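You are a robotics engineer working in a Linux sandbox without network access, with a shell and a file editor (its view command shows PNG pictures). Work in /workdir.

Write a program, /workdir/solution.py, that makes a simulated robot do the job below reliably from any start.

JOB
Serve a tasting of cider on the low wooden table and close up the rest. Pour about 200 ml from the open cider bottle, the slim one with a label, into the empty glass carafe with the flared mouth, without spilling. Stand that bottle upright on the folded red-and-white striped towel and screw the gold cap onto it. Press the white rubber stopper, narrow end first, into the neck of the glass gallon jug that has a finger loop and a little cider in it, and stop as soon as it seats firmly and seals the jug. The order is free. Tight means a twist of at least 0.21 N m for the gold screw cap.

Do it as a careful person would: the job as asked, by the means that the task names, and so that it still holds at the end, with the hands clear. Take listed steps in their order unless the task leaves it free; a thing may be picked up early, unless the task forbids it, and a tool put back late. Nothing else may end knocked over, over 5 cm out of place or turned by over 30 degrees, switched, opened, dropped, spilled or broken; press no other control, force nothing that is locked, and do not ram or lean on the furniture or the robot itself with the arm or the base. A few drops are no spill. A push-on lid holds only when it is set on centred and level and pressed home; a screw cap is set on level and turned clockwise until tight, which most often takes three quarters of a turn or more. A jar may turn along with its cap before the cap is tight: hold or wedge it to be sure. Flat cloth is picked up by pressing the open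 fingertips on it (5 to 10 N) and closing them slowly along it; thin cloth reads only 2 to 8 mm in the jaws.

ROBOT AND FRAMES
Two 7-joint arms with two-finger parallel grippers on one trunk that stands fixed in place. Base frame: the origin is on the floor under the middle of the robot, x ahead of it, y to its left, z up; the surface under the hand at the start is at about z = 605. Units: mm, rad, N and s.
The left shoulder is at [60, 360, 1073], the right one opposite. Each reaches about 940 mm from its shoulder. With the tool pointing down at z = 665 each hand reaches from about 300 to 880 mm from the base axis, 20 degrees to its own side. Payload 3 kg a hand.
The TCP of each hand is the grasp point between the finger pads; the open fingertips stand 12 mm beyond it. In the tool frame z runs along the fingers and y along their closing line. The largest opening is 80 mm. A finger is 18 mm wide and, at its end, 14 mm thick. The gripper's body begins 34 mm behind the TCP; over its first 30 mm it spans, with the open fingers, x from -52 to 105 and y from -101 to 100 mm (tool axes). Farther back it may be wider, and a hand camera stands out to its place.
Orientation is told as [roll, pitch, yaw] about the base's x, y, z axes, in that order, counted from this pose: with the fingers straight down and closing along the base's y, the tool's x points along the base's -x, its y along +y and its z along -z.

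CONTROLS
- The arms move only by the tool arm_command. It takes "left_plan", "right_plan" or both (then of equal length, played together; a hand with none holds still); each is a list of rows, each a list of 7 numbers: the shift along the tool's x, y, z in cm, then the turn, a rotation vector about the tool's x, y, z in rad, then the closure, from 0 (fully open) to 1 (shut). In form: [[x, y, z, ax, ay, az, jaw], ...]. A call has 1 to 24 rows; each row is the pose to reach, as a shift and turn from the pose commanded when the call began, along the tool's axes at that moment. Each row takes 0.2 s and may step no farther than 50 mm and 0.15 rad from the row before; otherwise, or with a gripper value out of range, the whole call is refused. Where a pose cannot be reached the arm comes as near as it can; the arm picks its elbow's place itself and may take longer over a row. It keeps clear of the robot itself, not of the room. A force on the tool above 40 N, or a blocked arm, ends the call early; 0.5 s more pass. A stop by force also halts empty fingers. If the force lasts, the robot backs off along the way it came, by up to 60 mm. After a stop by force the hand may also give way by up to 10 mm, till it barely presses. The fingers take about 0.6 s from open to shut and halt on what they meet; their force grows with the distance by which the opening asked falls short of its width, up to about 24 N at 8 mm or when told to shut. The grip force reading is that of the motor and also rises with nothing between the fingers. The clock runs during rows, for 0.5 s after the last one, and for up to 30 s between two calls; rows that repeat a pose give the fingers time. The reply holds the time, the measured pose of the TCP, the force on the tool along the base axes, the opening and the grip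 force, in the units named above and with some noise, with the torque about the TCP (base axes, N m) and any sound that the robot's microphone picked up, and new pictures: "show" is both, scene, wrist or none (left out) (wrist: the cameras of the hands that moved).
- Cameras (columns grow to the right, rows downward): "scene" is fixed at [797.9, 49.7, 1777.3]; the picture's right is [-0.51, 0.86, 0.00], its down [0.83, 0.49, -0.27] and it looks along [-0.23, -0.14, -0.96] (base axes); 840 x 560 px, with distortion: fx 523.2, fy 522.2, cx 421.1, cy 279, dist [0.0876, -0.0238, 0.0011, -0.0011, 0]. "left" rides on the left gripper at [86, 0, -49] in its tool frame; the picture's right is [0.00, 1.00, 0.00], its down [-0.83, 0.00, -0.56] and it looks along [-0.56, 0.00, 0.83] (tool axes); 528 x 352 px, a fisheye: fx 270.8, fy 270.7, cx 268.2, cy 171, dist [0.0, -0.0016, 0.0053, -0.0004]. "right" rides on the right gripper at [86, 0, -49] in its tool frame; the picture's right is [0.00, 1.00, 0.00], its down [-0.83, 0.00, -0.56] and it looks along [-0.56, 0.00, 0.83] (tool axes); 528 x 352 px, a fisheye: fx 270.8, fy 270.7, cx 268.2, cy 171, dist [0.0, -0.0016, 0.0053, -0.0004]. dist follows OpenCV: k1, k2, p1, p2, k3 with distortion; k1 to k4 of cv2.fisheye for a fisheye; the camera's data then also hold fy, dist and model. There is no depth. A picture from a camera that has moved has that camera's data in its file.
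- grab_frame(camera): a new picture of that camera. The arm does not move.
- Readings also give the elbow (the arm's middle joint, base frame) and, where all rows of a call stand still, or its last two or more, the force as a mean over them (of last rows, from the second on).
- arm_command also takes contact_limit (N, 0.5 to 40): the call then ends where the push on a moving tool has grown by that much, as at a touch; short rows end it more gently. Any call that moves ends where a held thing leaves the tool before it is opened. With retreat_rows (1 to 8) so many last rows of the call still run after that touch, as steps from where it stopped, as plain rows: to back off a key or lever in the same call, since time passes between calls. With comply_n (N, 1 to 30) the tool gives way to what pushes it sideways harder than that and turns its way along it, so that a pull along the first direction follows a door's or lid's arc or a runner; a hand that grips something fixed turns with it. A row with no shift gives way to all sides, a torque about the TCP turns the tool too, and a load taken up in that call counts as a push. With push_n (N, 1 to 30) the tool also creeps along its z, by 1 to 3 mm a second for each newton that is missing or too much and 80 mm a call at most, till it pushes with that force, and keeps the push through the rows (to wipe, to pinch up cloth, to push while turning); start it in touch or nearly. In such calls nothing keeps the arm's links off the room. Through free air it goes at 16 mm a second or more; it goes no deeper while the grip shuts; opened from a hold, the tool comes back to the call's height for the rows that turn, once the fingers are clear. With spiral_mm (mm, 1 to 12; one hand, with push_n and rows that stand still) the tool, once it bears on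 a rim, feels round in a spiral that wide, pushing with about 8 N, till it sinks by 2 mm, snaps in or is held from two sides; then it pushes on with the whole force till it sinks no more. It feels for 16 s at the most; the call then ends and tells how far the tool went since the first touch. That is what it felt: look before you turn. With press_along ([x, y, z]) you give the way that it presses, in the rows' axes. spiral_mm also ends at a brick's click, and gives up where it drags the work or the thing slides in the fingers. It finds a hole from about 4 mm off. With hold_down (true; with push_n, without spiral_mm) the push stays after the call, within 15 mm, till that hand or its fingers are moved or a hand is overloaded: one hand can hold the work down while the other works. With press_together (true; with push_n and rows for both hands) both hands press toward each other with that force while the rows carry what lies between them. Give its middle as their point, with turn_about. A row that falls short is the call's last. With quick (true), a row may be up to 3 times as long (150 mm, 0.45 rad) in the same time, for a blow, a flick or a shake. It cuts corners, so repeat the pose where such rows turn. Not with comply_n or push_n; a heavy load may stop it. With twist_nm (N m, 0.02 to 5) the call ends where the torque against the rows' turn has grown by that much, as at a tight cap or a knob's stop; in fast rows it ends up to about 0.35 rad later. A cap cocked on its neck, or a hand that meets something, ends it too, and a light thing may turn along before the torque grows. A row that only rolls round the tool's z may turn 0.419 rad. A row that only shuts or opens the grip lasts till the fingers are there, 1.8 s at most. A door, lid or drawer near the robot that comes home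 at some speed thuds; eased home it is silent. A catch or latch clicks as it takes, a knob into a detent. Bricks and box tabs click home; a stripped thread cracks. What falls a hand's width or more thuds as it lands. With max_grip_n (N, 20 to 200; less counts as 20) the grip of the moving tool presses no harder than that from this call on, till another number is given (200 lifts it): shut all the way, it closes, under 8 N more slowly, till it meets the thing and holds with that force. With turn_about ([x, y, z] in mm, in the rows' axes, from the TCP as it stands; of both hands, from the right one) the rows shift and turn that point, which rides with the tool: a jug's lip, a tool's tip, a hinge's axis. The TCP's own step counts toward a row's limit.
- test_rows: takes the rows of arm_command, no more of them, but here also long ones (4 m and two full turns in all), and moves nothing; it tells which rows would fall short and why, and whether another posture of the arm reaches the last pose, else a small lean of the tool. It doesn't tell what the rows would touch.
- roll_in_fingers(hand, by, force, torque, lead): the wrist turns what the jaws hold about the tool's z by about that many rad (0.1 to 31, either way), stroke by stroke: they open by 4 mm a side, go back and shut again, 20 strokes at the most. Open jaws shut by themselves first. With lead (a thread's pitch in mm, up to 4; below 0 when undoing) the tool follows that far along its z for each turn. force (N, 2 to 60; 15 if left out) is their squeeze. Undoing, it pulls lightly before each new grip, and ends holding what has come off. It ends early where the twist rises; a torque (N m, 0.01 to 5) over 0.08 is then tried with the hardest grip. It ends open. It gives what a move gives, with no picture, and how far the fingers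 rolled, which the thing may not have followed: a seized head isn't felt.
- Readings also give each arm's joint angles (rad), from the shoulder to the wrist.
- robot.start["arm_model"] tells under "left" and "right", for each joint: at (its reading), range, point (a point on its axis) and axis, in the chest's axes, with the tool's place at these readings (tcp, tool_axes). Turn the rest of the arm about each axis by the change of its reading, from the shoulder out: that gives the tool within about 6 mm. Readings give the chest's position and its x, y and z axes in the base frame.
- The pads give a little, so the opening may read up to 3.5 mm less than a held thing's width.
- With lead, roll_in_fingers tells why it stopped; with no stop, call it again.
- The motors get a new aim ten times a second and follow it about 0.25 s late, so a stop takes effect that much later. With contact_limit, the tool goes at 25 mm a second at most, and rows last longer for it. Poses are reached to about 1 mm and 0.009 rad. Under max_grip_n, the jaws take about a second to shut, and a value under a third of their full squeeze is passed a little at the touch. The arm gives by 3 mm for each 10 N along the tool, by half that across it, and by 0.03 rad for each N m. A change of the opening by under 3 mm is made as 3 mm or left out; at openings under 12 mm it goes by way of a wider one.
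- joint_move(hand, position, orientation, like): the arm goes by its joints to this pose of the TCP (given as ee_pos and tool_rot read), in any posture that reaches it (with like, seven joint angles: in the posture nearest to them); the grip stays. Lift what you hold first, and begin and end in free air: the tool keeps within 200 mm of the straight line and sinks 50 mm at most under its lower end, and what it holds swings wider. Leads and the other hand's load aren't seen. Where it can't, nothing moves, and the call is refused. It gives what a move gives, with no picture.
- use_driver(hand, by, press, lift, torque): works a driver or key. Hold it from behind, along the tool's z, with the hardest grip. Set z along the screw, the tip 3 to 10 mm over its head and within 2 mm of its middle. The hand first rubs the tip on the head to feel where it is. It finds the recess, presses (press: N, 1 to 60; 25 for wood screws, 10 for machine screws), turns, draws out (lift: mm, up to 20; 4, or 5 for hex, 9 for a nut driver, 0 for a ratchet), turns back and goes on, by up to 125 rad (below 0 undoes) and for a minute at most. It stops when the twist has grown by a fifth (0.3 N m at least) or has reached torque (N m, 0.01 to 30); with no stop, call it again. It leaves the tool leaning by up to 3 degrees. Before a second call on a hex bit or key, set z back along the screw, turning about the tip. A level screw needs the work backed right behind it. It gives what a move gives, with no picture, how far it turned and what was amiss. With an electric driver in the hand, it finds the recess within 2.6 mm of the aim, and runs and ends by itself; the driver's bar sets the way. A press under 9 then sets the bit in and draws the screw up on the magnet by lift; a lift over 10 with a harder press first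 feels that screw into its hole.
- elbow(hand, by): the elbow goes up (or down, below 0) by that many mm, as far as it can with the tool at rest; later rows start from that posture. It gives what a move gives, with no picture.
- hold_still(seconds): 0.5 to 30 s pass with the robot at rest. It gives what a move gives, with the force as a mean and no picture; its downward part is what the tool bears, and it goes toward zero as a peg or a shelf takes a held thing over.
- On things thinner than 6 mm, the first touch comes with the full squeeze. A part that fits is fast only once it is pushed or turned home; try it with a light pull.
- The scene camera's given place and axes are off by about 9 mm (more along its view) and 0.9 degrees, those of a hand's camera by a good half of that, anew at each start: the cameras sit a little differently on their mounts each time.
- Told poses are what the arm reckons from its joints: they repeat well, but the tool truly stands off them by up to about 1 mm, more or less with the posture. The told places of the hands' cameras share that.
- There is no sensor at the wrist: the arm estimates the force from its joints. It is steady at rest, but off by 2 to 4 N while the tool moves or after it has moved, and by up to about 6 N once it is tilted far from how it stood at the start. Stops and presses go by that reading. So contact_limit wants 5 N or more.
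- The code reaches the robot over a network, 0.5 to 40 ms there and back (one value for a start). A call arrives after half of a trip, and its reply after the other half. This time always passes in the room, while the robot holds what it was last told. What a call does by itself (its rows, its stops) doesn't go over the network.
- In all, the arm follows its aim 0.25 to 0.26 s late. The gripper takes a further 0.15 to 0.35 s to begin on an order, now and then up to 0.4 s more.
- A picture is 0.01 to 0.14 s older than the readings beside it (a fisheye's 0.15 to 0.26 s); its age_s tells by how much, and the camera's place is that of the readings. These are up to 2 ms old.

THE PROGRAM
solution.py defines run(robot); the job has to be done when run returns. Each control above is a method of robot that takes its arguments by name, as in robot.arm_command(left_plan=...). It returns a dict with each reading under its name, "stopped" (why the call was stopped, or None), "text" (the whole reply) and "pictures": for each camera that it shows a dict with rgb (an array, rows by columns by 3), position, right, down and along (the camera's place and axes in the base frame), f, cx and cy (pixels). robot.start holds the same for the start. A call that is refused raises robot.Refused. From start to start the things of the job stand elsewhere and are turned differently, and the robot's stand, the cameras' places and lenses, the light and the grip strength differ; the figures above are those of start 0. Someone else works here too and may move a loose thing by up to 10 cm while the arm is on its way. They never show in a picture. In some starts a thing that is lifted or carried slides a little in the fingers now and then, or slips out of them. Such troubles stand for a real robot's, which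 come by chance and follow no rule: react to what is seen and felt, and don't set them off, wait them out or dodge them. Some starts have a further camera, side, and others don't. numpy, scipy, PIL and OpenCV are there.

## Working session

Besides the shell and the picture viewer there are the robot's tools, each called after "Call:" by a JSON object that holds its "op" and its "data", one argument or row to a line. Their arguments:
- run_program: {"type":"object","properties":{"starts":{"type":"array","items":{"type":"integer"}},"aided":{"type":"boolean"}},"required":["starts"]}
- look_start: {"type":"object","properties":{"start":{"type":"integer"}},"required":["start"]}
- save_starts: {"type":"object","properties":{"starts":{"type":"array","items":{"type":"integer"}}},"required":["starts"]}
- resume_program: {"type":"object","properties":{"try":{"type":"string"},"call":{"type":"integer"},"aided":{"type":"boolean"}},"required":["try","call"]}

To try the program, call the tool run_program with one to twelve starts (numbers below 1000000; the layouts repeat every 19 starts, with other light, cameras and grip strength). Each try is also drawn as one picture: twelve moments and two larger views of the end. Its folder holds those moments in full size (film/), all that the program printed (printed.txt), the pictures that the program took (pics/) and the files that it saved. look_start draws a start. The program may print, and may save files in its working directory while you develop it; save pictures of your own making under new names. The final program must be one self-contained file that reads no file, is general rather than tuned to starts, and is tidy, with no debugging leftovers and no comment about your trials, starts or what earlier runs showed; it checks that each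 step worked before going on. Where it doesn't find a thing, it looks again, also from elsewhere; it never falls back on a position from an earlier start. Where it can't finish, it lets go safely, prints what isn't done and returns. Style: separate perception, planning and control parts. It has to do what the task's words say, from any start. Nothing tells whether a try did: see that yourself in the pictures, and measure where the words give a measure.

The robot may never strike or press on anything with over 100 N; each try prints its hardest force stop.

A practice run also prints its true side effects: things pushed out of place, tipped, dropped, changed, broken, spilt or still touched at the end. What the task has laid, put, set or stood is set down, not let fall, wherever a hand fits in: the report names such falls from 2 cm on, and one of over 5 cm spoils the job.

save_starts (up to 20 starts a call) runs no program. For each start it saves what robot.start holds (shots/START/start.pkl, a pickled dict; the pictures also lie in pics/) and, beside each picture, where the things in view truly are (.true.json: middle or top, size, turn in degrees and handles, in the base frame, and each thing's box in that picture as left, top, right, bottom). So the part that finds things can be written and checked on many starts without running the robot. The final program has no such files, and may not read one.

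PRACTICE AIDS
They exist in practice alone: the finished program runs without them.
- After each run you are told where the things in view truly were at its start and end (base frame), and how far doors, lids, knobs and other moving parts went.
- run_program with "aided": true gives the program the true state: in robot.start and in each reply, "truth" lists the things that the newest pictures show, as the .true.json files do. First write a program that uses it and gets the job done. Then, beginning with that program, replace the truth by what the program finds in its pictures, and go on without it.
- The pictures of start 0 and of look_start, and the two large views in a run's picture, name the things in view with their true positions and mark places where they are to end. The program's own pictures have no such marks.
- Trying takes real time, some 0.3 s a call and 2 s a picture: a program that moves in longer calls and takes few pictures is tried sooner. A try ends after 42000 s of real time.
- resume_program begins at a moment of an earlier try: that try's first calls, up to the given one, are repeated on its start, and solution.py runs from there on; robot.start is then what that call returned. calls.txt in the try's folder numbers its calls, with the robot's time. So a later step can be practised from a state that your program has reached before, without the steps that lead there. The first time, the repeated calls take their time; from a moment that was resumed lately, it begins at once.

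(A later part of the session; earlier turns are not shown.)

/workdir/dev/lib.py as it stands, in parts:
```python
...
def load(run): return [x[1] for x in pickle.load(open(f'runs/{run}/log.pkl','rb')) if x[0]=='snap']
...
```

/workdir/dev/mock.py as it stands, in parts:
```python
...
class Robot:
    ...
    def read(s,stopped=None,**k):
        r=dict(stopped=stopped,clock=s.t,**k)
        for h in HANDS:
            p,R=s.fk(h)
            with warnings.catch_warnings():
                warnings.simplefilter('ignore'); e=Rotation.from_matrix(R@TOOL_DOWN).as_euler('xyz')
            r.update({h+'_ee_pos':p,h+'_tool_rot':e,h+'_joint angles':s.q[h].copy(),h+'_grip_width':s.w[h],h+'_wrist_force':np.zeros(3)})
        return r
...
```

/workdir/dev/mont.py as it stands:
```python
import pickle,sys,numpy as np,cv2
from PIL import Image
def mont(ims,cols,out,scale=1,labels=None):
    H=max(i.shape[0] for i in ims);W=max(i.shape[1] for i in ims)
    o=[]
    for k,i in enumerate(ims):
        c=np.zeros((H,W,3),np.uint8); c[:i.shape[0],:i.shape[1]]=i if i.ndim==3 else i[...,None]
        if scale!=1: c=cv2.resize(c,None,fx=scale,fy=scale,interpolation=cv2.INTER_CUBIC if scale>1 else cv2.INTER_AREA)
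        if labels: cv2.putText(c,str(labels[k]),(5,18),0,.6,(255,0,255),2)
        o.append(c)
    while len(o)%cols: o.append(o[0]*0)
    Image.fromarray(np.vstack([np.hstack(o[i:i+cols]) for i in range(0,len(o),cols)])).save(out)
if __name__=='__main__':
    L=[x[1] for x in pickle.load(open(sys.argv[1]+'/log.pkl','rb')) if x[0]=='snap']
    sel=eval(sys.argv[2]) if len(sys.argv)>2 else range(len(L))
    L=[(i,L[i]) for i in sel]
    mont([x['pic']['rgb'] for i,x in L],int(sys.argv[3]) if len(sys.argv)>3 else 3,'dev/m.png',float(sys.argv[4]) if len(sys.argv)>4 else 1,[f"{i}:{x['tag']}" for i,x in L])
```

```bash
cd /workdir && cat src/i_pour.py src/j_steps.py dev/hook.py dev/dry.py dev/lib.py
```

```text
# ----------------------------------------------------------------------------------------------
# Pouring
# ----------------------------------------------------------------------------------------------

SERVING, LEAST_SERVING, MOST_SERVING = 200.0, 184.0, 230.0
DRY_TILT = np.radians(68)         # nothing flows up to here
FIRST_TILT = np.radians(73)
AFTERFLOW = 1.1                   # s that cider keeps coming after the picture that ends the pour
REGRIP_SLIDE = 35.0


def trend(times, volumes):
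    """The present volume and flow, from the last few noisy measurements."""
    if len(times) < 3:
        return np.mean(volumes), 0.0
    flow, volume = np.polyfit(np.subtract(times, times[-1]), volumes, 1)
    return volume, max(flow, 0.0)


def next_tilt_step(volume, flow):
    """Tilt briskly till cider shows, then make up for what flows out and ease off toward the end."""
    if volume < 12:
        return np.radians(0.9)
    wanted = np.clip((SERVING - volume) / 4.5, 7.0, 16.0)
    return np.radians(np.clip(flow / 56 + 0.02 * (wanted - flow), -0.5, 0.6))


class Pour:
    """The left hand tilts the bottle while the right camera watches the carafe fill."""

    def __init__(self, cell):
        self.cell, self.rig = cell, cell.rig
        self.volume, self.empty_walls = 0.0, None
        self.tilt, self.flowing_tilt = 0.0, FIRST_TILT
        self.carafe = self.yaw = self.way = None

    def plan(self, planner, choices, hold):
        return plan_pour(planner, choices, self.carafe, hold)

    def tilt_to(self, tilt, spin=0.3):
        route = tilting_route(self.carafe, self.yaw, self.way, self.tilt, tilt, self.cell.hold("left"))
        stopped = self.rig.glide("left", route, speed=90, spin=spin)
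        self.tilt = np.arccos(np.clip(-self.rig.pose("left")[1][2, 0], -1, 1)) if stopped else tilt
        if stopped:
            raise Trouble("the tilting bottle met something")

    def take_up_positions(self):
        """Choose how to tilt, post the right camera beside the carafe and return the bottle's route to it."""
        cell, hold = self.cell, self.cell.hold("left")
        planner, lifted = after_lifting(cell)
        choices, route, yaws, ways = self.plan(planner, lifted, hold)
        plans = []
        for rank, option in enumerate(choices.option[:4]):
            tilting = tilting_route(self.carafe, yaws[option], ways[option], 0.0, LAST_TILT, hold)
            postures = planner.trace(lifted, pick(route, option) + tilting)
            watcher = cell.planner("right", other_balls=planner.arm.body(postures, planner.load))
            lookouts, cost, poses = plan_watch(watcher, self.carafe, yaws[option], planner.arm.body(postures[-3:]))
            if len(lookouts):
                price = cost[lookouts.option].min() - choices.merit()[rank]
                plans.append((price, option, watcher, lookouts, cost, poses))
        if not plans:
            raise NoWay("there is no way to tilt the bottle over the carafe and watch it")
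        _, option, watcher, lookouts, cost, poses = min(plans, key=lambda plan: plan[0])
        self.yaw, self.way = yaws[option], ways[option]
        self.rig.go("right", pick([poses], cell.enter(watcher, "right", lookouts, cost)), within=10)
        return pick(route, option)

    def check_aim(self):
        """Check that the carafe is in place and how the bottle sits in the fingers. Returns the view."""
        views = self.cell.review("right")
        self.cell.confirm(views, "carafe")
        self.cell.check_hold("left", views[0])
        if self.cell.slides["left"][0] > REGRIP_SLIDE:
            raise NoWay("the bottle has slid far in the fingers")
        return views[0]

    def measure(self):
        view = self.cell.view("right")
        if "carafe" not in self.cell.steady and seems_moved([view], "carafe", self.cell.places):
            raise self.cell.doubt("carafe", "the carafe did not stay in place")
        return cider_in_carafe(carafe_walls(view, self.carafe), self.empty_walls)

    def fill(self):
        """Tilt on in small steps, holding the flow gentle, and tilt back just in time."""
        times, volumes, tilt = [], [], self.flowing_tilt
        while tilt < LAST_TILT:
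            self.tilt_to(tilt)
            times.append(self.rig.readings["clock"])
            volumes.append(self.measure())
            self.volume, flow = trend(times[-7:], volumes[-7:])
            self.flowing_tilt = max(FIRST_TILT, tilt - np.radians(1.5))
            if self.volume + AFTERFLOW * flow + 3 >= SERVING:
                break
            tilt += next_tilt_step(self.volume, flow)
        self.tilt_to(DRY_TILT, spin=0.4)
        self.rig.rest()
        self.volume = self.measure()
        if tilt >= LAST_TILT and self.volume < LEAST_SERVING:
            raise Hopeless(f"the bottle gave only about {self.volume:.0f} ml")

    def serve(self, cell):
        self.carafe = cell.place("carafe")
        take_bottle(cell, self.plan)
        cell.stand_by("right")
        route = self.take_up_positions()
        self.check_aim()
        carry_bottle(cell, route)
        try:
            for tilt in (TILT_OVER_MOUTH, DRY_TILT):
                self.check_aim()
                self.tilt_to(tilt)
            walls = carafe_walls(self.check_aim(), self.carafe)
            if self.empty_walls is None:
                self.empty_walls = walls
            self.volume = cider_in_carafe(walls, self.empty_walls)
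            for _ in range(3):
                if self.volume < LEAST_SERVING:
                    self.fill()
        finally:
            if self.tilt and "left" in cell.gripped:
                self.tilt_to(0.0, spin=0.4)
        if not LEAST_SERVING <= self.volume <= MOST_SERVING:
            raise Hopeless(f"the carafe holds about {self.volume:.0f} ml")
        print(f"The carafe holds about {self.volume:.0f} ml.")


# ----------------------------------------------------------------------------------------------
# The steps of the job
# ----------------------------------------------------------------------------------------------

ATTEMPTS = 6
STOPPER_PROUD = 22.0      # of its top over the rim, when it lies loosely in the neck
FIRMEST_PRESS = 34.0
TIGHTENING = ((7.5, 0.3), (2.5, 0.27), (2.5, 0.24))       # (turn, twist) to try; each is over the 0.21 N m asked
LEAST_TURN = 2.0          # a cap that jams before this sits askew
HANDY_SPOT = np.array([540.0, 90.0])                      # where both hands reach well


def press_stopper(cell, rim):
    """Press on the stopper with the shut fingertips, a millimetre at a time, till it snaps into its seat."""
    rig = cell.rig
    place, axes = rig.pose("right")
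    top = at_height(place, rim + STOPPER_PROUD + FINGERTIPS), from_above(yaw_of(axes))
    rig.go("right", [raised(top, 15)])
    rig.grip("right", 0.0)
    felt = rig.glide("right", [raised(top, -10)], speed=7, contact_limit=5)
    for _ in range(40):
        if not felt or "snap" in rig.sounds or rig.force("right")[2] > FIRMEST_PRESS:
            break
        rig.rows("right", [[0, 0, 1, 0, 0, 0]])
    rig.go("right", [raised(top, 15)], within=10)
    rig.grip("right", FULL_OPENING)
    if not felt:
        raise cell.doubt("stopper", "the stopper was not felt in the neck")


def stopper_jug(cell):
    rig = cell.rig
    cell.stand_by("left")
    take_closure(cell, "stopper")
    rig.sounds = ""
    rim = set_on_mouth(cell, "stopper", "jug", 3)
    middle = cell.held_foot("right")
    cell.let_go("right")
    rig.go("right", [holding_pose("stopper", at_height(middle, rim + 15), yaw_of(rig.pose("right")[1]))])
    for _ in range(2):
        if "snap" not in rig.sounds:
            press_stopper(cell, rim)
    if "snap" not in rig.sounds:
        raise Hopeless("the stopper was pressed firmly but not heard to seat")


def can_cap(cell, posture, foot):
    """Whether the right hand can get at the cap and the bottle's mouth, with the left arm in that posture."""
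    planner = cell.planner("right", other_balls=cell.rig.arms["left"].body(posture))
    planner.places = [entry for entry in planner.places if entry[0] != "bottle"] + [("bottle", foot)]
    if "right" not in cell.gripped and not len(plan_descent(planner, "cap", cell.foot("cap"))):
        return False
    return len(plan_closing(planner, "cap", "bottle", foot, None, 2)[0]) > 0


def stand_for_capping(cell):
    """Stand the bottle, still gripped, where the right hand can get at both its mouth and the cap."""
    spots = at_height(cell.free_spots(HANDY_SPOT, "bottle"), TABLE_Z)

    def plan(planner, choices, hold):
        return plan_standing(planner, choices.take(slice(0, 3)), spots, hold)

    take_bottle(cell, plan)
    if not cell.carries("left") and can_cap(cell, cell.rig.posture("left"), cell.foot("bottle")):
        return
    cell.stand_by("right")
    cell.review("right")
    planner, lifted = after_lifting(cell)
    choices, route, feet, yaws = plan(planner, lifted, cell.hold("left"))
    choices = planner.ranked(choices, np.linalg.norm(feet[:, :2] - HANDY_SPOT, axis=1) / 10)
    for option, posture in list(zip(choices.option, choices.last))[:24]:
        if can_cap(cell, posture, feet[option]):
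            carry_bottle(cell, pick(route, option))
            lower_bottle(cell, feet[option], yaws[option])
            regrip_bottle(cell)
            return
    raise NoWay("there is no place to cap the bottle")


def centre_on_cap(cell, rim):
    """Take a new, straight grip on the cap that rests on the mouth."""
    rig, middle = cell.rig, cell.held_foot("right")
    rig.grip("right", GRIPS["cap"].width + 16)
    rig.go("right", [holding_pose("cap", at_height(middle, rim - 10), yaw_of(rig.pose("right")[1]))], within=0.6, speed=30)
    cell.slides["right"] = np.zeros(3)


def screw_tight(cell):
    """Turn the cap that rests on the mouth till it is tight; take it off again if it jams askew."""
    rig, turned = cell.rig, 0.0
    for angle, twist in TIGHTENING:
        stopped = rig.call("roll_in_fingers", hand="right", by=angle, force=20, torque=twist, lead=3)
        turned += rig.readings["fingers rolled"]
        if stopped:
            break
    if stopped and turned < LEAST_TURN:
        rig.call("roll_in_fingers", hand="right", by=-turned - 1.5, force=40, lead=-3)
        rig.grip("right", 0.0)
        raise Trouble("the cap jammed before it was home")
    cell.let_go("right")
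    if "torque" not in (stopped or ""):
        raise Hopeless("the cap did not come tight")


def cap_bottle(cell):
    stand_for_capping(cell)
    take_closure(cell, "cap")
    rim = set_on_mouth(cell, "cap", "bottle", 2)
    if cell.slides["right"].any():
        centre_on_cap(cell, rim)
    screw_tight(cell)


def stand_on_towel(cell):
    def plan(planner, choices, hold):
        return plan_standing(planner, choices, [cell.foot("towel")], hold, ("towel",), leaving=True)

    def on_towel():
        return "bottle" in cell.places and np.linalg.norm(cell.places["bottle"] - cell.place("towel")) < 25

    if not on_towel():
        take_bottle(cell, plan)
        cell.stand_by("right")
        cell.review("right")
        choices, route, feet, yaws = plan(*after_lifting(cell), cell.hold("left"))
        if not len(choices):
            raise NoWay("there is no way to take the bottle to the towel")
        option = choices.option[0]
        carry_bottle(cell, pick(route, option))
        cell.review("right")
        lower_bottle(cell, feet[option], yaws[option])
    if "left" in cell.gripped:
        leave_bottle(cell)
    cell.stand_by("left")
    views = cell.review(*HANDS)
    for name in ("bottle", "towel"):
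        cell.confirm(views, name)


def withdraw(cell):
    empty_hands(cell)
    for hand in HANDS[::-1]:
        cell.stand_by(hand)


def attempt(cell, step):
    """Run a step, starting it afresh after any trouble. Returns the last trouble if it never worked."""
    trouble = None
    cell.steady.clear()
    for _ in range(ATTEMPTS):
        try:
            cell.regroup()
            if isinstance(trouble, NoWay):
                empty_hands(cell)
            step(cell)
            return None
        except Hopeless as final:
            return final
        except Trouble as latest:
            trouble = latest
            print(f"Starting afresh: {trouble}.")
    return trouble


def run(robot):
    cell = Workcell(robot)
    trouble = attempt(cell, Workcell.survey)
    if trouble:
        print(f"Not done: the whole job, as {trouble}.")
        return
    for aim, step in (("sealing the jug", stopper_jug), ("serving the tasting", Pour(cell).serve),
                      ("capping the bottle", cap_bottle), ("standing the bottle on the towel", stand_on_towel),
                      ("taking the hands clear", withdraw)):
        trouble = attempt(cell, step)
        if trouble:
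            print(f"Not done: {aim}, as {trouble}.")
            attempt(cell, empty_hands)


# ---- DEV HOOK ----
import pickle,time,sys,traceback
np.set_printoptions(precision=2,suppress=True,linewidth=220)
LOG=[]; TR={}; CTX={}
SHORT={'dry cider bottle':'bottle','folded tea towel':'towel','gallon jug with bung':'jug','gold screw cap':'cap','rubber bung':'stopper','receiving carboy':'carboy'}
def where(d=2):
    f=sys._getframe(d); out=[]
    while f and len(out)<5:
        n=f.f_code.co_name
        if n not in('call','rows','picture','<listcomp>','attempt','run','_run','<module>','w','wrapper') and f.f_globals is globals(): out.append(n)
        f=f.f_back
    return '<'.join(out)
def say(*a): print(f"[{CTX['rig'].readings['clock']:6.1f} #{CTX['n']}]",*a,flush=True)
def note_truth(rig,tr):
    for t in tr or []:
        n=SHORT.get(t['name'],t['name']); c=np.array(t['centre']); cell=CTX.get('cell')
        held=[h for h,g in cell.gripped.items() if g==n] if cell else []
        if held:
            p,R=rig.pose(held[0]); k=('in',n); rel=R.T@(c-p)
            if k not in TR or np.linalg.norm(rel-TR[k])>2.2: say('TRUE hold',n,rel.round(1),'tilt',t['tilt'],'z',t['foot_top_z']); TR[k]=rel
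            TR[n]=c
        else:
            TR.pop(('in',n),None)
            if n not in TR or np.linalg.norm(c-TR[n])>2.5: say('TRUE',n,TR.get(n),'->',c,'tilt',t['tilt'],t['foot_top_z'],'tcp',rig.pose('left')[0].round(),rig.pose('right')[0].round(),where(3)); TR[n]=c
_call=Rig.call
def call(self,control,**a):
    CTX['rig']=self; CTX['n']=CTX.get('n',0)+1
    r=_call(self,control,**a)
    if r or self.readings.get('heard'): say(control,where(),'STOP',(r or '')[:90],'HEARD',self.readings.get('heard'),self.pose('left')[0],self.pose('right')[0],{k:self.readings[k] for k in('fingers rolled','strokes') if k in self.readings})
    return r
Rig.call=call
def picture(self,camera):
    CTX['n']=CTX.get('n',0)+1
    rep=self.robot.grab_frame(camera=camera); cell=CTX['cell']
    LOG.append(('snap',dict(tag=where(),n=CTX['n'],cam=camera,pic=dict(rep['pictures'][camera]),truth=rep.get('truth'),state={k:v for k,v in self.readings.items() if k not in('pictures','truth','arm_model')},places=dict(cell.places),gripped=dict(cell.gripped),slides={k:v.copy() for k,v in cell.slides.items()},cal=cell.cameras[camera] if camera in HANDS else None)))
    note_truth(self,rep.get('truth'))
    return rep['pictures'][camera]
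Rig.picture=picture
_init=Workcell.__init__
def init(self,robot): _init(self,robot); CTX['cell']=self; CTX['rig']=self.rig; CTX['n']=0
Workcell.__init__=init
def traced(owner,name,show=lambda r,a:''):
    f=owner[name] if isinstance(owner,dict) else getattr(owner,name)
    def w(*a,**k):
        t=time.process_time()
        try: r=f(*a,**k)
        except Trouble as e: say('!!',name,e); raise
        s=show(r,a)
        if s is not None: say(name,s,f'cpu {time.process_time()-t:.1f}')
        return r
    if isinstance(owner,dict): w.__name__=name; owner[name]=w
    else: setattr(owner,name,w)
G=globals()
traced(Workcell,'survey',lambda r,a:{k:v.round(1).tolist() for k,v in a[0].places.items()})
traced(Workcell,'locate',lambda r,a:(a[1],a[0].places[a[1]]))
traced(Workcell,'confirm',lambda r,a:(a[2],r.xy,round(r.score,2)))
traced(Pour,'serve')
traced(Workcell,'take_hold',lambda r,a:(a[2],r,a[0].rig.opening(a[1]),a[0].rig.readings[a[1]+'_grip_force'],a[0].rig.pose(a[1])[0]))
traced(G,'closure_slide',lambda r,a:(a[1],r*[1,1,57.3]))
traced(G,'bottle_slide',lambda r,a:r)
traced(G,'cider_in_carafe',lambda r,a:(round(r,1),np.degrees(np.arccos(-CTX['rig'].pose('left')[1][2,0])).round(1)))
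traced(G,'crossed_bearings',lambda r,a:(r.xy,round(r.score,2)))
traced(G,'seems_moved',lambda r,a:a[1] if r else None)
for n in('take_closure','set_on_mouth','stopper_jug','take_bottle','lower_bottle','screw_tight','centre_on_cap','empty_hands','stand_for_capping','cap_bottle','stand_on_towel'): traced(G,n)
for n in('plan_pour','plan_standing'): traced(G,n,lambda r,a:(len(r[0]),r[0].room[:1],r[0].play[:1]))
traced(G,'plan_lookout',lambda r,a:(len(r[0]),r[1][r[0].option].min() if len(r[0]) else None))
_run=run
def run(robot):
    try: _run(robot)
    except Exception: traceback.print_exc(file=sys.stdout)
    finally:
        pickle.dump(LOG,open('log.pkl','wb')); say('END')
DRY_TILT=np.radians(64)
def fill(self):
    for a in (62,64,62,64):
        self.rig.rest(3); self.tilt_to(np.radians(a))
    self.measure(); self.cell.view('left'); self.volume=200.
Pour.fill=fill
_ch=Workcell.check_hold
def check_hold(self,hand,*a):
    if hand=='left': self.view('left')
    return _ch(self,hand,*a)
Workcell.check_hold=check_hold
_th=Workcell.take_hold
def take_hold(self,hand,name):
    r=_th(self,hand,name)
    if hand=='left': self.view('left')
    return r
Workcell.take_hold=take_hold
import sys,glob,pickle,json,time,os
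sys.path.insert(0,'/workdir/dev'); os.chdir('/workdir')
for _f in sorted(glob.glob('/workdir/src/[a-z]_*.py')): exec(compile(open(_f).read(),_f,'exec'))
from mont import mont
np.set_printoptions(precision=2,suppress=True,linewidth=200)
RUNS={s:(f'004_start{s}' if s in(2,4) else f'005_start{s}' if s<14 else f'006_start{s}') for s in range(19)}
def load(run): return [x[1] for x in pickle.load(open(f'runs/{run}/log.pkl','rb')) if x[0]=='snap']
START=pickle.load(open('shots/16/start.pkl','rb')); ARMS={h:Arm(START,h) for h in HANDS}
def truth(s):
    T={}
    for c in('scene','left','right'):
        for t in json.load(open(f'shots/{s}/pics/000_{c}.true.json'))['things']: T[t['name']]=np.array(t['centre'][:2])
    return dict(bottle=T['dry cider bottle'],carafe=T['carafe'],jug=T['gallon jug with bung'],towel=T['folded tea towel'])
def blockers(x):
    st=x['state']; h=x['cam']; out=[]
    for k in HANDS:
        X,r=ARMS[k].balls(np.array(st[k+'_joint angles'])); b=np.c_[X[0],r]; out.append(b[len(TOOL_BALLS):] if k==h else b)
    R=Rotation.from_euler('xyz',st[h+'_tool_rot']).as_matrix()@TOOL_DOWN
    return np.vstack(out+[placed(finger_balls(st[h+'_grip_width']),np.array(st[h+'_ee_pos']),R)])
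CAL=pickle.load(open('dev/cal.pkl','rb')) if os.path.exists('dev/cal.pkl') else {}
def mkview(x,s): return View(x['pic'],*CAL[s,x['cam']],blockers(x))
def views(s): return [mkview(x,s) for x in load(RUNS[s]) if x['tag'].startswith('sv')]
SHORT={'dry cider bottle':'bottle','folded tea towel':'towel','gallon jug with bung':'jug','gold screw cap':'cap','rubber bung':'stopper','receiving carboy':'carboy'}
def tr(x): return {SHORT.get(t['name'],t['name']):t for t in x['truth'] or []}
def pose(x,h='left'): st=x['state']; return np.array(st[h+'_ee_pos']),Rotation.from_euler('xyz',st[h+'_tool_rot']).as_matrix()@TOOL_DOWN
def xview(x,extra=NO_BALLS): return View(x['pic'],*x['cal'],np.vstack([blockers(x),extra]))
def draw(v,sh,foot,fr=np.eye(3),K=2,im=None,col=(255,0,255)):
    P,N,W=sh.outline(((v.eye-foot)@fr)[None]); P=P[0]@fr.T+foot; px=v.project(P)
    if im is None: im=cv2.resize(v.picture['rgb'],None,fx=K,fy=K,interpolation=cv2.INTER_CUBIC)
    for p,w,s in zip(px,W[0],v.shows(P,px)):
        if w>0 and np.abs(p).max()<1e4: cv2.circle(im,tuple(np.round((p+.5)*K-.5).astype(int)),1,col if s else (0,0,255),-1)
    return im
def label(im,t): im=np.ascontiguousarray(im); cv2.putText(im,t,(5,18),0,.6,(255,255,0),2); return im
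```

```bash
cd /workdir && grep -n "#19[0-9]\]\|#20[0-9]\]\|#21[0-9]\]\|#22[0-9]\]" runs/019_start106/printed.txt | cut -c1-280; sed -n 195,220p runs/019_start106/calls.txt | cut -c1-260; cat > dev/y1.py <<'E'
exec(open('dev/lib.py').read())
L=load(sys.argv[1]); a,b=int(sys.argv[2]),int(sys.argv[3])
for x in L:
    if a<=x['n']<=b:
        st=x['state']; print(x['n'],x['cam'],x['tag'],round(st['clock'],1),'L',st['left_ee_pos'],st['left_grip_width'],st['left_grip_force'],st['left_wrist_force'],'R',st['right_ee_pos'],st['right_grip_width'],st['right_wrist_force'])
E
python3 dev/y1.py 019_start106 180 235
```

```text
69:[ 303.6 #190] screw_tight  cpu 0.0
70:[ 303.6 #190] cap_bottle  cpu 2.9
71:[ 303.6 #191] TRUE cap [514. 132. 883.] -> [514. 132. 880.] tilt 0 [872.0, 888.0] tcp [512. 135. 736.] [514. 132. 887.] view<check_hold<regroup
72:[ 303.6 #191] take_bottle  cpu 0.0
73:[ 310.3 #196] plan_standing (8, array([25.43]), array([0.47])) cpu 0.1
74:[ 315.4 #199] TRUE hold bottle [-7.4  0.2  3.2] tilt 0 z [668.0, 949.0]
75:[ 315.4 #199] TRUE cap [514. 132. 880.] -> [714. 232. 944.] tilt 0 [935.0, 952.0] tcp [714. 236. 801.] [ 558. -344. 1124.] view<check_hold<carry_bottle<stand_on_towel
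76:[ 322.5 #203] arm_command glide<lower_bottle<stand_on_towel STOP stopped in row 7 (left hand): the force on the tool changed by as much as was asked; the c HEARD None [714.4 235.9 753.9] [ 557.5 -344.2 1123.9] {}
77:[ 322.5 #204] TRUE cap [714. 232. 944.] -> [715. 233. 897.] tilt 0 [889.0, 905.0] tcp [714. 236. 754.] [ 558. -344. 1124.] view<check_hold<lower_bottle<stand_on_towel
78:[ 322.5 #204] lower_bottle  cpu 0.0
79:[ 333.2 #211] TRUE bottle [714. 233. 762.] -> [ 555.  337. 1118.] tilt 89 [1065.0, 1170.0] tcp [ 557.  346. 1120.] [ 558. -344. 1124.] view<review<stand_on_towel
80:[ 333.2 #211] TRUE cap [715. 233. 897.] -> [ 582.  205. 1121.] tilt 89 [1101.0, 1140.0] tcp [ 557.  346. 1120.] [ 558. -344. 1124.] view<review<stand_on_towel
81:[ 333.2 #212] !! confirm the bottle is not where it was
82:[ 333.2 #212] !! stand_on_towel the bottle is not where it was
84:[ 333.2 #212] plan_lookout (160, np.float64(0.0)) cpu 0.2
85:[ 337.9 #215] plan_lookout (259, np.float64(52.91838659385221)) cpu 0.2
86:[ 340.3 #216] joint_move swing<enter<look_at<locate<regroup STOP  HEARD crash, thud, thud [ 556.9  345.2 1123.8] [ 671.2   49.9 1078. ] {}
87:[ 344.5 #220] TRUE bottle [ 555.  337. 1118.] -> [  8069. -16214. -59999.] tilt 90 [-60049.0, -59949.0] tcp [ 557.  345. 1124.] [ 452.  168. 1008.] view<settled_view<locate<regroup
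88:[ 344.5 #220] plan_lookout (160, np.float64(83.92789076298428)) cpu 0.2
89:[ 352.4 #226] plan_lookout (160, np.float64(138.29840007210896)) cpu 0.2
195 310.3 s hold_still
196 310.3 s grab_frame
197 312.3 s arm_command
198 315.4 s arm_command
199 315.4 s grab_frame
200 316.5 s hold_still
201 316.5 s grab_frame
202 320.6 s arm_command
203 322.5 s arm_command
204 322.5 s grab_frame
205 324.1 s arm_command
206 326.2 s arm_command
207 328.8 s arm_command
208 330.5 s joint_move
209 332.2 s joint_move
210 333.2 s hold_still
211 333.3 s grab_frame
212 333.3 s grab_frame
213 336.9 s joint_move
214 337.9 s hold_still
215 337.9 s grab_frame
216 340.3 s joint_move
217 341.9 s joint_move
218 343.5 s joint_move
219 344.5 s hold_still
220 344.6 s grab_frame
186 right view<check_hold<check_hold<set_on_mouth<cap_bottle 270.7 L [512.5, 135.1, 736.1] 72.1 30.4 [-2.7, 3.4, 0.3] R [514.6, 132.2, 891.6] 31.3 [1.9, 0.7, 1.4]
191 left view<check_hold<regroup 303.6 L [512.3, 135.2, 736.1] 72.1 30.2 [-2.0, 4.2, -0.2] R [514.2, 131.6, 886.7] 79.4 [0.1, 0.9, -0.3]
196 right view<review<stand_on_towel 310.3 L [512.2, 135.4, 736.1] 72.1 30.4 [-2.9, 4.3, -0.6] R [557.2, -344.2, 1124.1] 79.4 [1.3, 2.1, 0.0]
199 left view<check_hold<carry_bottle<stand_on_towel 315.4 L [713.8, 236.2, 800.6] 72.1 29.3 [-1.8, 2.2, -11.7] R [557.6, -344.3, 1123.9] 79.4 [1.2, 2.1, 0.7]
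201 right view<review<stand_on_towel 316.5 L [713.9, 236.3, 800.9] 72.1 29.5 [-1.7, 2.2, -11.7] R [557.6, -344.1, 1123.8] 79.4 [1.2, 2.1, 0.7]
204 left view<check_hold<lower_bottle<stand_on_towel 322.5 L [714.4, 235.9, 753.9] 72.1 30.0 [-2.4, 2.4, -6.6] R [557.5, -344.2, 1123.9] 79.4 [1.3, 1.7, 0.6]
211 left view<review<stand_on_towel 333.2 L [557.3, 345.6, 1120.3] 80.0 0.1 [2.0, 1.2, -9.8] R [557.5, -344.1, 1123.9] 79.4 [0.6, 1.8, 0.0]
212 right view<review<stand_on_towel 333.2 L [557.3, 345.6, 1120.3] 80.0 0.1 [2.0, 1.2, -9.8] R [557.5, -344.1, 1123.9] 79.4 [0.6, 1.8, 0.0]
215 right view<settled_view<locate<regroup 337.9 L [557.1, 345.3, 1120.7] 80.0 0.1 [2.0, 0.8, -9.9] R [646.8, 45.9, 1054.4] 79.4 [0.3, 1.7, -0.1]
220 right view<settled_view<locate<regroup 344.5 L [556.9, 345.3, 1123.8] 80.0 0.1 [2.0, 0.8, -0.5] R [452.3, 167.6, 1008.3] 79.4 [1.0, 0.6, -0.2]
226 right view<settled_view<locate<regroup 352.4 L [557.1, 344.9, 1123.8] 80.0 0.2 [2.7, 0.7, -0.5] R [771.7, -95.9, 1073.0] 79.4 [0.7, 2.5, -0.6]
232 right view<settled_view<locate<regroup 360.1 L [557.1, 345.0, 1123.7] 80.0 0.0 [2.1, 0.7, -0.7] R [461.4, 187.8, 1008.2] 79.4 [0.4, 0.4, 0.4]
```

```bash
cd /workdir && cut -c1-300 runs/019_start115/printed.txt | head -90
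```

```text
[   6.1 #4] TRUE bottle None -> [569. -49. 745.] tilt 0 [605.0, 885.0] tcp [ 580.  324. 1092.] [ 400. -480. 1150.] view<settled_view<sweep<survey
[   6.1 #4] TRUE carafe None -> [734. -54. 730.] tilt 0 [605.0, 855.0] tcp [ 580.  324. 1092.] [ 400. -480. 1150.] view<settled_view<sweep<survey
[   6.1 #4] TRUE towel None -> [737. 258. 613.] tilt 0 [605.0, 622.0] tcp [ 580.  324. 1092.] [ 400. -480. 1150.] view<settled_view<sweep<survey
[   6.1 #4] TRUE jug None -> [ 441. -334.  757.] tilt 0 [605.0, 910.0] tcp [ 580.  324. 1092.] [ 400. -480. 1150.] view<settled_view<sweep<survey
[  50.2 #33] survey {'carboy': [968.8, -119.5], 'jug': [442.5, -335.2], 'carafe': [733.8, -54.8], 'bottle': [570.0, -49.8], 'towel': [734.0, 252.0], 'stopper': [430.0, -132.5], 'cap': [450.0, 30.0]} cpu 23.2
[  76.1 #38] TRUE stopper None -> [ 430. -130.  622.] tilt 0 [605.0, 638.0] tcp [ 557.  345. 1124.] [ 430. -133. 1000.] view<review<take_closure<stopper_jug
[  76.1 #38] TRUE cap None -> [450.  30. 613.] tilt 0 [605.0, 621.0] tcp [ 557.  345. 1124.] [ 430. -133. 1000.] view<review<take_closure<stopper_jug
[  79.5 #42] confirm ('stopper', array([ 432. , -125.5]), np.float32(1.02)) cpu 0.0
[  82.6 #45] confirm ('stopper', array([ 437.  , -123.39]), np.float32(1.02)) cpu 0.0
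[  89.3 #50] take_hold ('stopper', True, 39.6, 33.9, array([ 430. , -131.3,  632.6])) cpu 0.0
[  91.3 #51] arm_command glide<go<lift<take_closure<stopper_jug STOP stopped in row 6 (right hand): the held thing left the tool; the commanded pose is now the HEARD None [ 557.   345.2 1123.9] [ 430.2 -131.1  682.8] {}
[  91.3 #51] !! take_closure the right hand met something on its way
[  91.3 #51] !! stopper_jug the right hand met something on its way
Starting afresh: the right hand met something on its way.
Starting afresh: the stopper slipped out of the fingers.
[  96.3 #53] plan_lookout (459, np.float64(0.0)) cpu 0.2
[ 102.4 #58] TRUE stopper [ 430. -130.  622.] -> [ 409. -108.  624.] tilt 86 [595.0, 652.0] tcp [ 557.  345. 1124.] [ 581. -258.  946.] view<settled_view<locate<regroup
[ 102.4 #58] TRUE carboy None -> [ 967. -118.  819.] tilt 0 [605.0, 1033.0] tcp [ 557.  345. 1124.] [ 581. -258.  946.] view<settled_view<locate<regroup
[ 102.4 #58] locate ('stopper', array([ 402.7, -101.1])) cpu 0.2
[ 109.3 #66] confirm ('stopper', array([ 404.7, -106.6]), np.float32(1.0)) cpu 0.0
[ 112.3 #69] confirm ('stopper', array([ 403.77, -102.67]), np.float32(0.95)) cpu 0.0
[ 118.3 #73] take_hold ('stopper', True, 40.0, 34.1, array([ 408.8, -107.3,  633.4])) cpu 0.0
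[ 120.0 #74] take_closure  cpu 0.8
[ 120.0 #75] TRUE hold stopper [4.8 1.9 9.4] tilt 81 z [643.0, 702.0]
[ 120.0 #75] closure_slide ('stopper', array([ -3.75,   9.25, -50.14])) cpu 0.1
[ 123.3 #77] closure_slide ('stopper', array([-7.5 , -2.25, 20.72])) cpu 0.2
[ 129.3 #82] TRUE hold stopper [ 1.3  0.1 10.4] tilt 61 z [936.0, 1000.0]
[ 138.3 #88] crossed_bearings (array([ 441.2 , -333.94]), np.float64(1.54)) cpu 0.0
[ 138.3 #89] closure_slide ('stopper', array([ 1.75, -3.62, 23.06])) cpu 0.1
[ 143.4 #93] arm_command glide<set_on_mouth<stopper_jug STOP stopped in row 9 (right hand): the force on the tool changed by as much as was asked; the  HEARD None [ 557.   345.2 1123.9] [ 440.4 -336.5  935.9] {}
[ 160.5 #95] TRUE jug [ 441. -334.  757.] -> [ 438. -335.  759.] tilt 1 [604.0, 914.0] tcp [ 557.  345. 1124.] [ 435. -337.  936.] view<check_hold<check_hold<set_on_mouth<stopper_jug
[ 160.5 #95] closure_slide ('stopper', array([ 0.38, -3.25, 25.74])) cpu 0.1
[ 160.5 #95] !! set_on_mouth the stopper did not find the mouth of the jug
[ 160.5 #95] !! stopper_jug the stopper did not find the mouth of the jug
Starting afresh: the stopper did not find the mouth of the jug.
[ 160.5 #96] closure_slide ('stopper', array([ 0.63, -3.  , 27.07])) cpu 0.2
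[ 160.5 #96] take_closure  cpu 0.0
[ 160.5 #97] closure_slide ('stopper', array([ 0.63, -3.  , 27.07])) cpu 0.1
[ 162.5 #99] TRUE jug [ 438. -335.  759.] -> [ 441. -335.  757.] tilt 0 [605.0, 910.0] tcp [ 557.  345. 1124.] [ 432. -337.  996.] view<check_hold<check_hold<find_rim<set_on_mouth
[ 162.5 #99] closure_slide ('stopper', array([ 0.75, -3.12, 22.39])) cpu 0.2
[ 171.4 #107] TRUE hold stopper [-2.6 -0.2 11. ] tilt 58 z [942.0, 1005.0]
[ 175.8 #110] TRUE hold stopper [-6.6  0.2 11.1] tilt 60 z [943.0, 1005.0]
[ 180.3 #113] crossed_bearings (array([ 439.65, -334.05]), np.float64(1.5)) cpu 0.0
[ 180.3 #114] closure_slide ('stopper', array([ -2.75,  14.25, -36.43])) cpu 0.1
[ 189.4 #121] closure_slide ('stopper', array([ -4.88,  16.25, -36.43])) cpu 0.1
[ 189.4 #121] !! set_on_mouth the stopper went past the mouth of the jug
[ 189.4 #121] !! stopper_jug the stopper went past the mouth of the jug
Starting afresh: the stopper went past the mouth of the jug.
[ 189.4 #122] closure_slide ('stopper', array([ -4.62,  16.  , -36.43])) cpu 0.1
[ 189.4 #122] plan_lookout (578, np.float64(0.0)) cpu 0.2
[ 195.8 #126] plan_lookout (583, np.float64(0.0)) cpu 0.2
[ 200.9 #130] plan_lookout (617, np.float64(11.180973811262907)) cpu 0.2
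[ 206.5 #134] TRUE hold stopper [-12.4   0.1  13.4] tilt 85 z [1093.0, 1147.0]
[ 206.5 #134] locate ('jug', array([ 441.25, -335.5 ])) cpu 0.9
[ 206.5 #134] take_closure  cpu 0.0
[ 206.5 #135] closure_slide ('stopper', array([ -3.  ,  11.25, -37.77])) cpu 0.1
[ 206.5 #136] closure_slide ('stopper', array([ -2.  ,  10.25, -37.77])) cpu 0.1
[ 221.1 #147] TRUE hold stopper [-14.9   0.1  14.1] tilt 128 z [942.0, 1004.0]
[ 221.1 #147] crossed_bearings (array([ 440.26, -335.64]), np.float64(2.26)) cpu 0.0
[ 221.1 #148] closure_slide ('stopper', array([ -8.  ,  14.12, -37.77])) cpu 0.1
[ 225.0 #150] arm_command glide<set_on_mouth<stopper_jug STOP stopped in row 11 (right hand): the force on the tool changed by as much as was asked; the HEARD None [ 557.   345.2 1123.9] [ 440.1 -333.8  951. ] {}
[ 228.8 #151] arm_command set_on_mouth<stopper_jug STOP stopped in row 5 (right hand): it sank and bears again, or is held from two sides; the com HEARD None [ 557.1  345.2 1123.9] [ 441.4 -347.3  942.6] {}
[ 228.8 #152] TRUE hold stopper [-16.1   0.1  10.2] tilt 99 z [897.0, 953.0]
[ 228.8 #152] closure_slide ('stopper', array([ -6.25, -10.38,  17.38])) cpu 0.1
[ 228.8 #152] !! set_on_mouth the stopper did not find the mouth of the jug
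[ 228.8 #152] !! stopper_jug the stopper did not find the mouth of the jug
Starting afresh: the stopper did not find the mouth of the jug.
[ 228.8 #153] closure_slide ('stopper', array([ -5.  , -11.38,  14.04])) cpu 0.1
[ 228.8 #153] take_closure  cpu 0.0
[ 228.8 #154] closure_slide ('stopper', array([ -5.  , -11.38,  14.04])) cpu 0.1
[ 230.2 #156] closure_slide ('stopper', array([ -6.5 , -10.38,  17.38])) cpu 0.1
[ 244.9 #167] crossed_bearings (array([ 441.06, -334.09]), np.float64(1.52)) cpu 0.0
[ 244.9 #168] closure_slide ('stopper', array([-9.75, -7.12, 18.72])) cpu 0.1
[ 248.8 #171] arm_command glide<set_on_mouth<stopper_jug STOP stopped in row 7 (right hand): the force on the tool changed by as much as was asked; the  HEARD None [ 557.   345.2 1123.9] [ 443.3 -326.2  931.4] {}
[ 265.9 #173] TRUE jug [ 441. -335.  757.] -> [ 440. -337.  759.] tilt 1 [605.0, 913.0] tcp [ 557.  345. 1124.] [ 445. -328.  928.] view<check_hold<check_hold<set_on_mouth<stopper_jug
[ 265.9 #173] closure_slide ('stopper', array([-18.  ,  -1.25,  31.42])) cpu 0.1
[ 265.9 #173] !! set_on_mouth the stopper did not find the mouth of the jug
[ 265.9 #173] !! stopper_jug the stopper did not find the mouth of the jug
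Starting afresh: the stopper did not find the mouth of the jug.
Not done: sealing the jug, as the stopper did not find the mouth of the jug.
[ 265.9 #174] closure_slide ('stopper', array([-18.  ,  -1.5 ,  30.75])) cpu 0.1
[ 277.4 #181] TRUE jug [ 440. -337.  759.] -> [ 441. -335.  757.] tilt 0 [605.0, 910.0] tcp [ 557.  345. 1124.] [ 605. -274. 1000.] view<check_hold<check_hold<put_closure_down<empty_hands
[ 277.4 #181] TRUE hold stopper [-19.8   0.3   9.2] tilt 49 z [961.0, 1020.0]
[ 277.4 #181] closure_slide ('stopper', array([-18.5 ,  -4.75,  26.07])) cpu 0.1
[ 280.5 #182] arm_command glide<go<put_closure_down<empty_hands STOP stopped in row 12 (right hand): the force on the tool passed its limit at 90 N (the readin HEARD None [ 556.9  346.4 1122.3] [ 569.8 -285.1  724.5] {}
[ 280.5 #182] !! empty_hands the right hand met something on its way
Starting afresh: the right hand met something on its way.
[ 280.5 #183] TRUE jug [ 441. -335.  757.] -> [ 247. -347.  721.] tilt 29 [539.0, 904.0] tcp [ 557.  346. 1122.] [ 570. -285.  724.] view<check_hold<check_hold<regroup
[ 280.5 #183] TRUE hold stopper [-17.4  -1.7  10.8] tilt 28 z [695.0, 748.0]
[ 280.5 #183] closure_slide ('stopper', array([-17.25,  -5.75,  26.07])) cpu 0.1
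```

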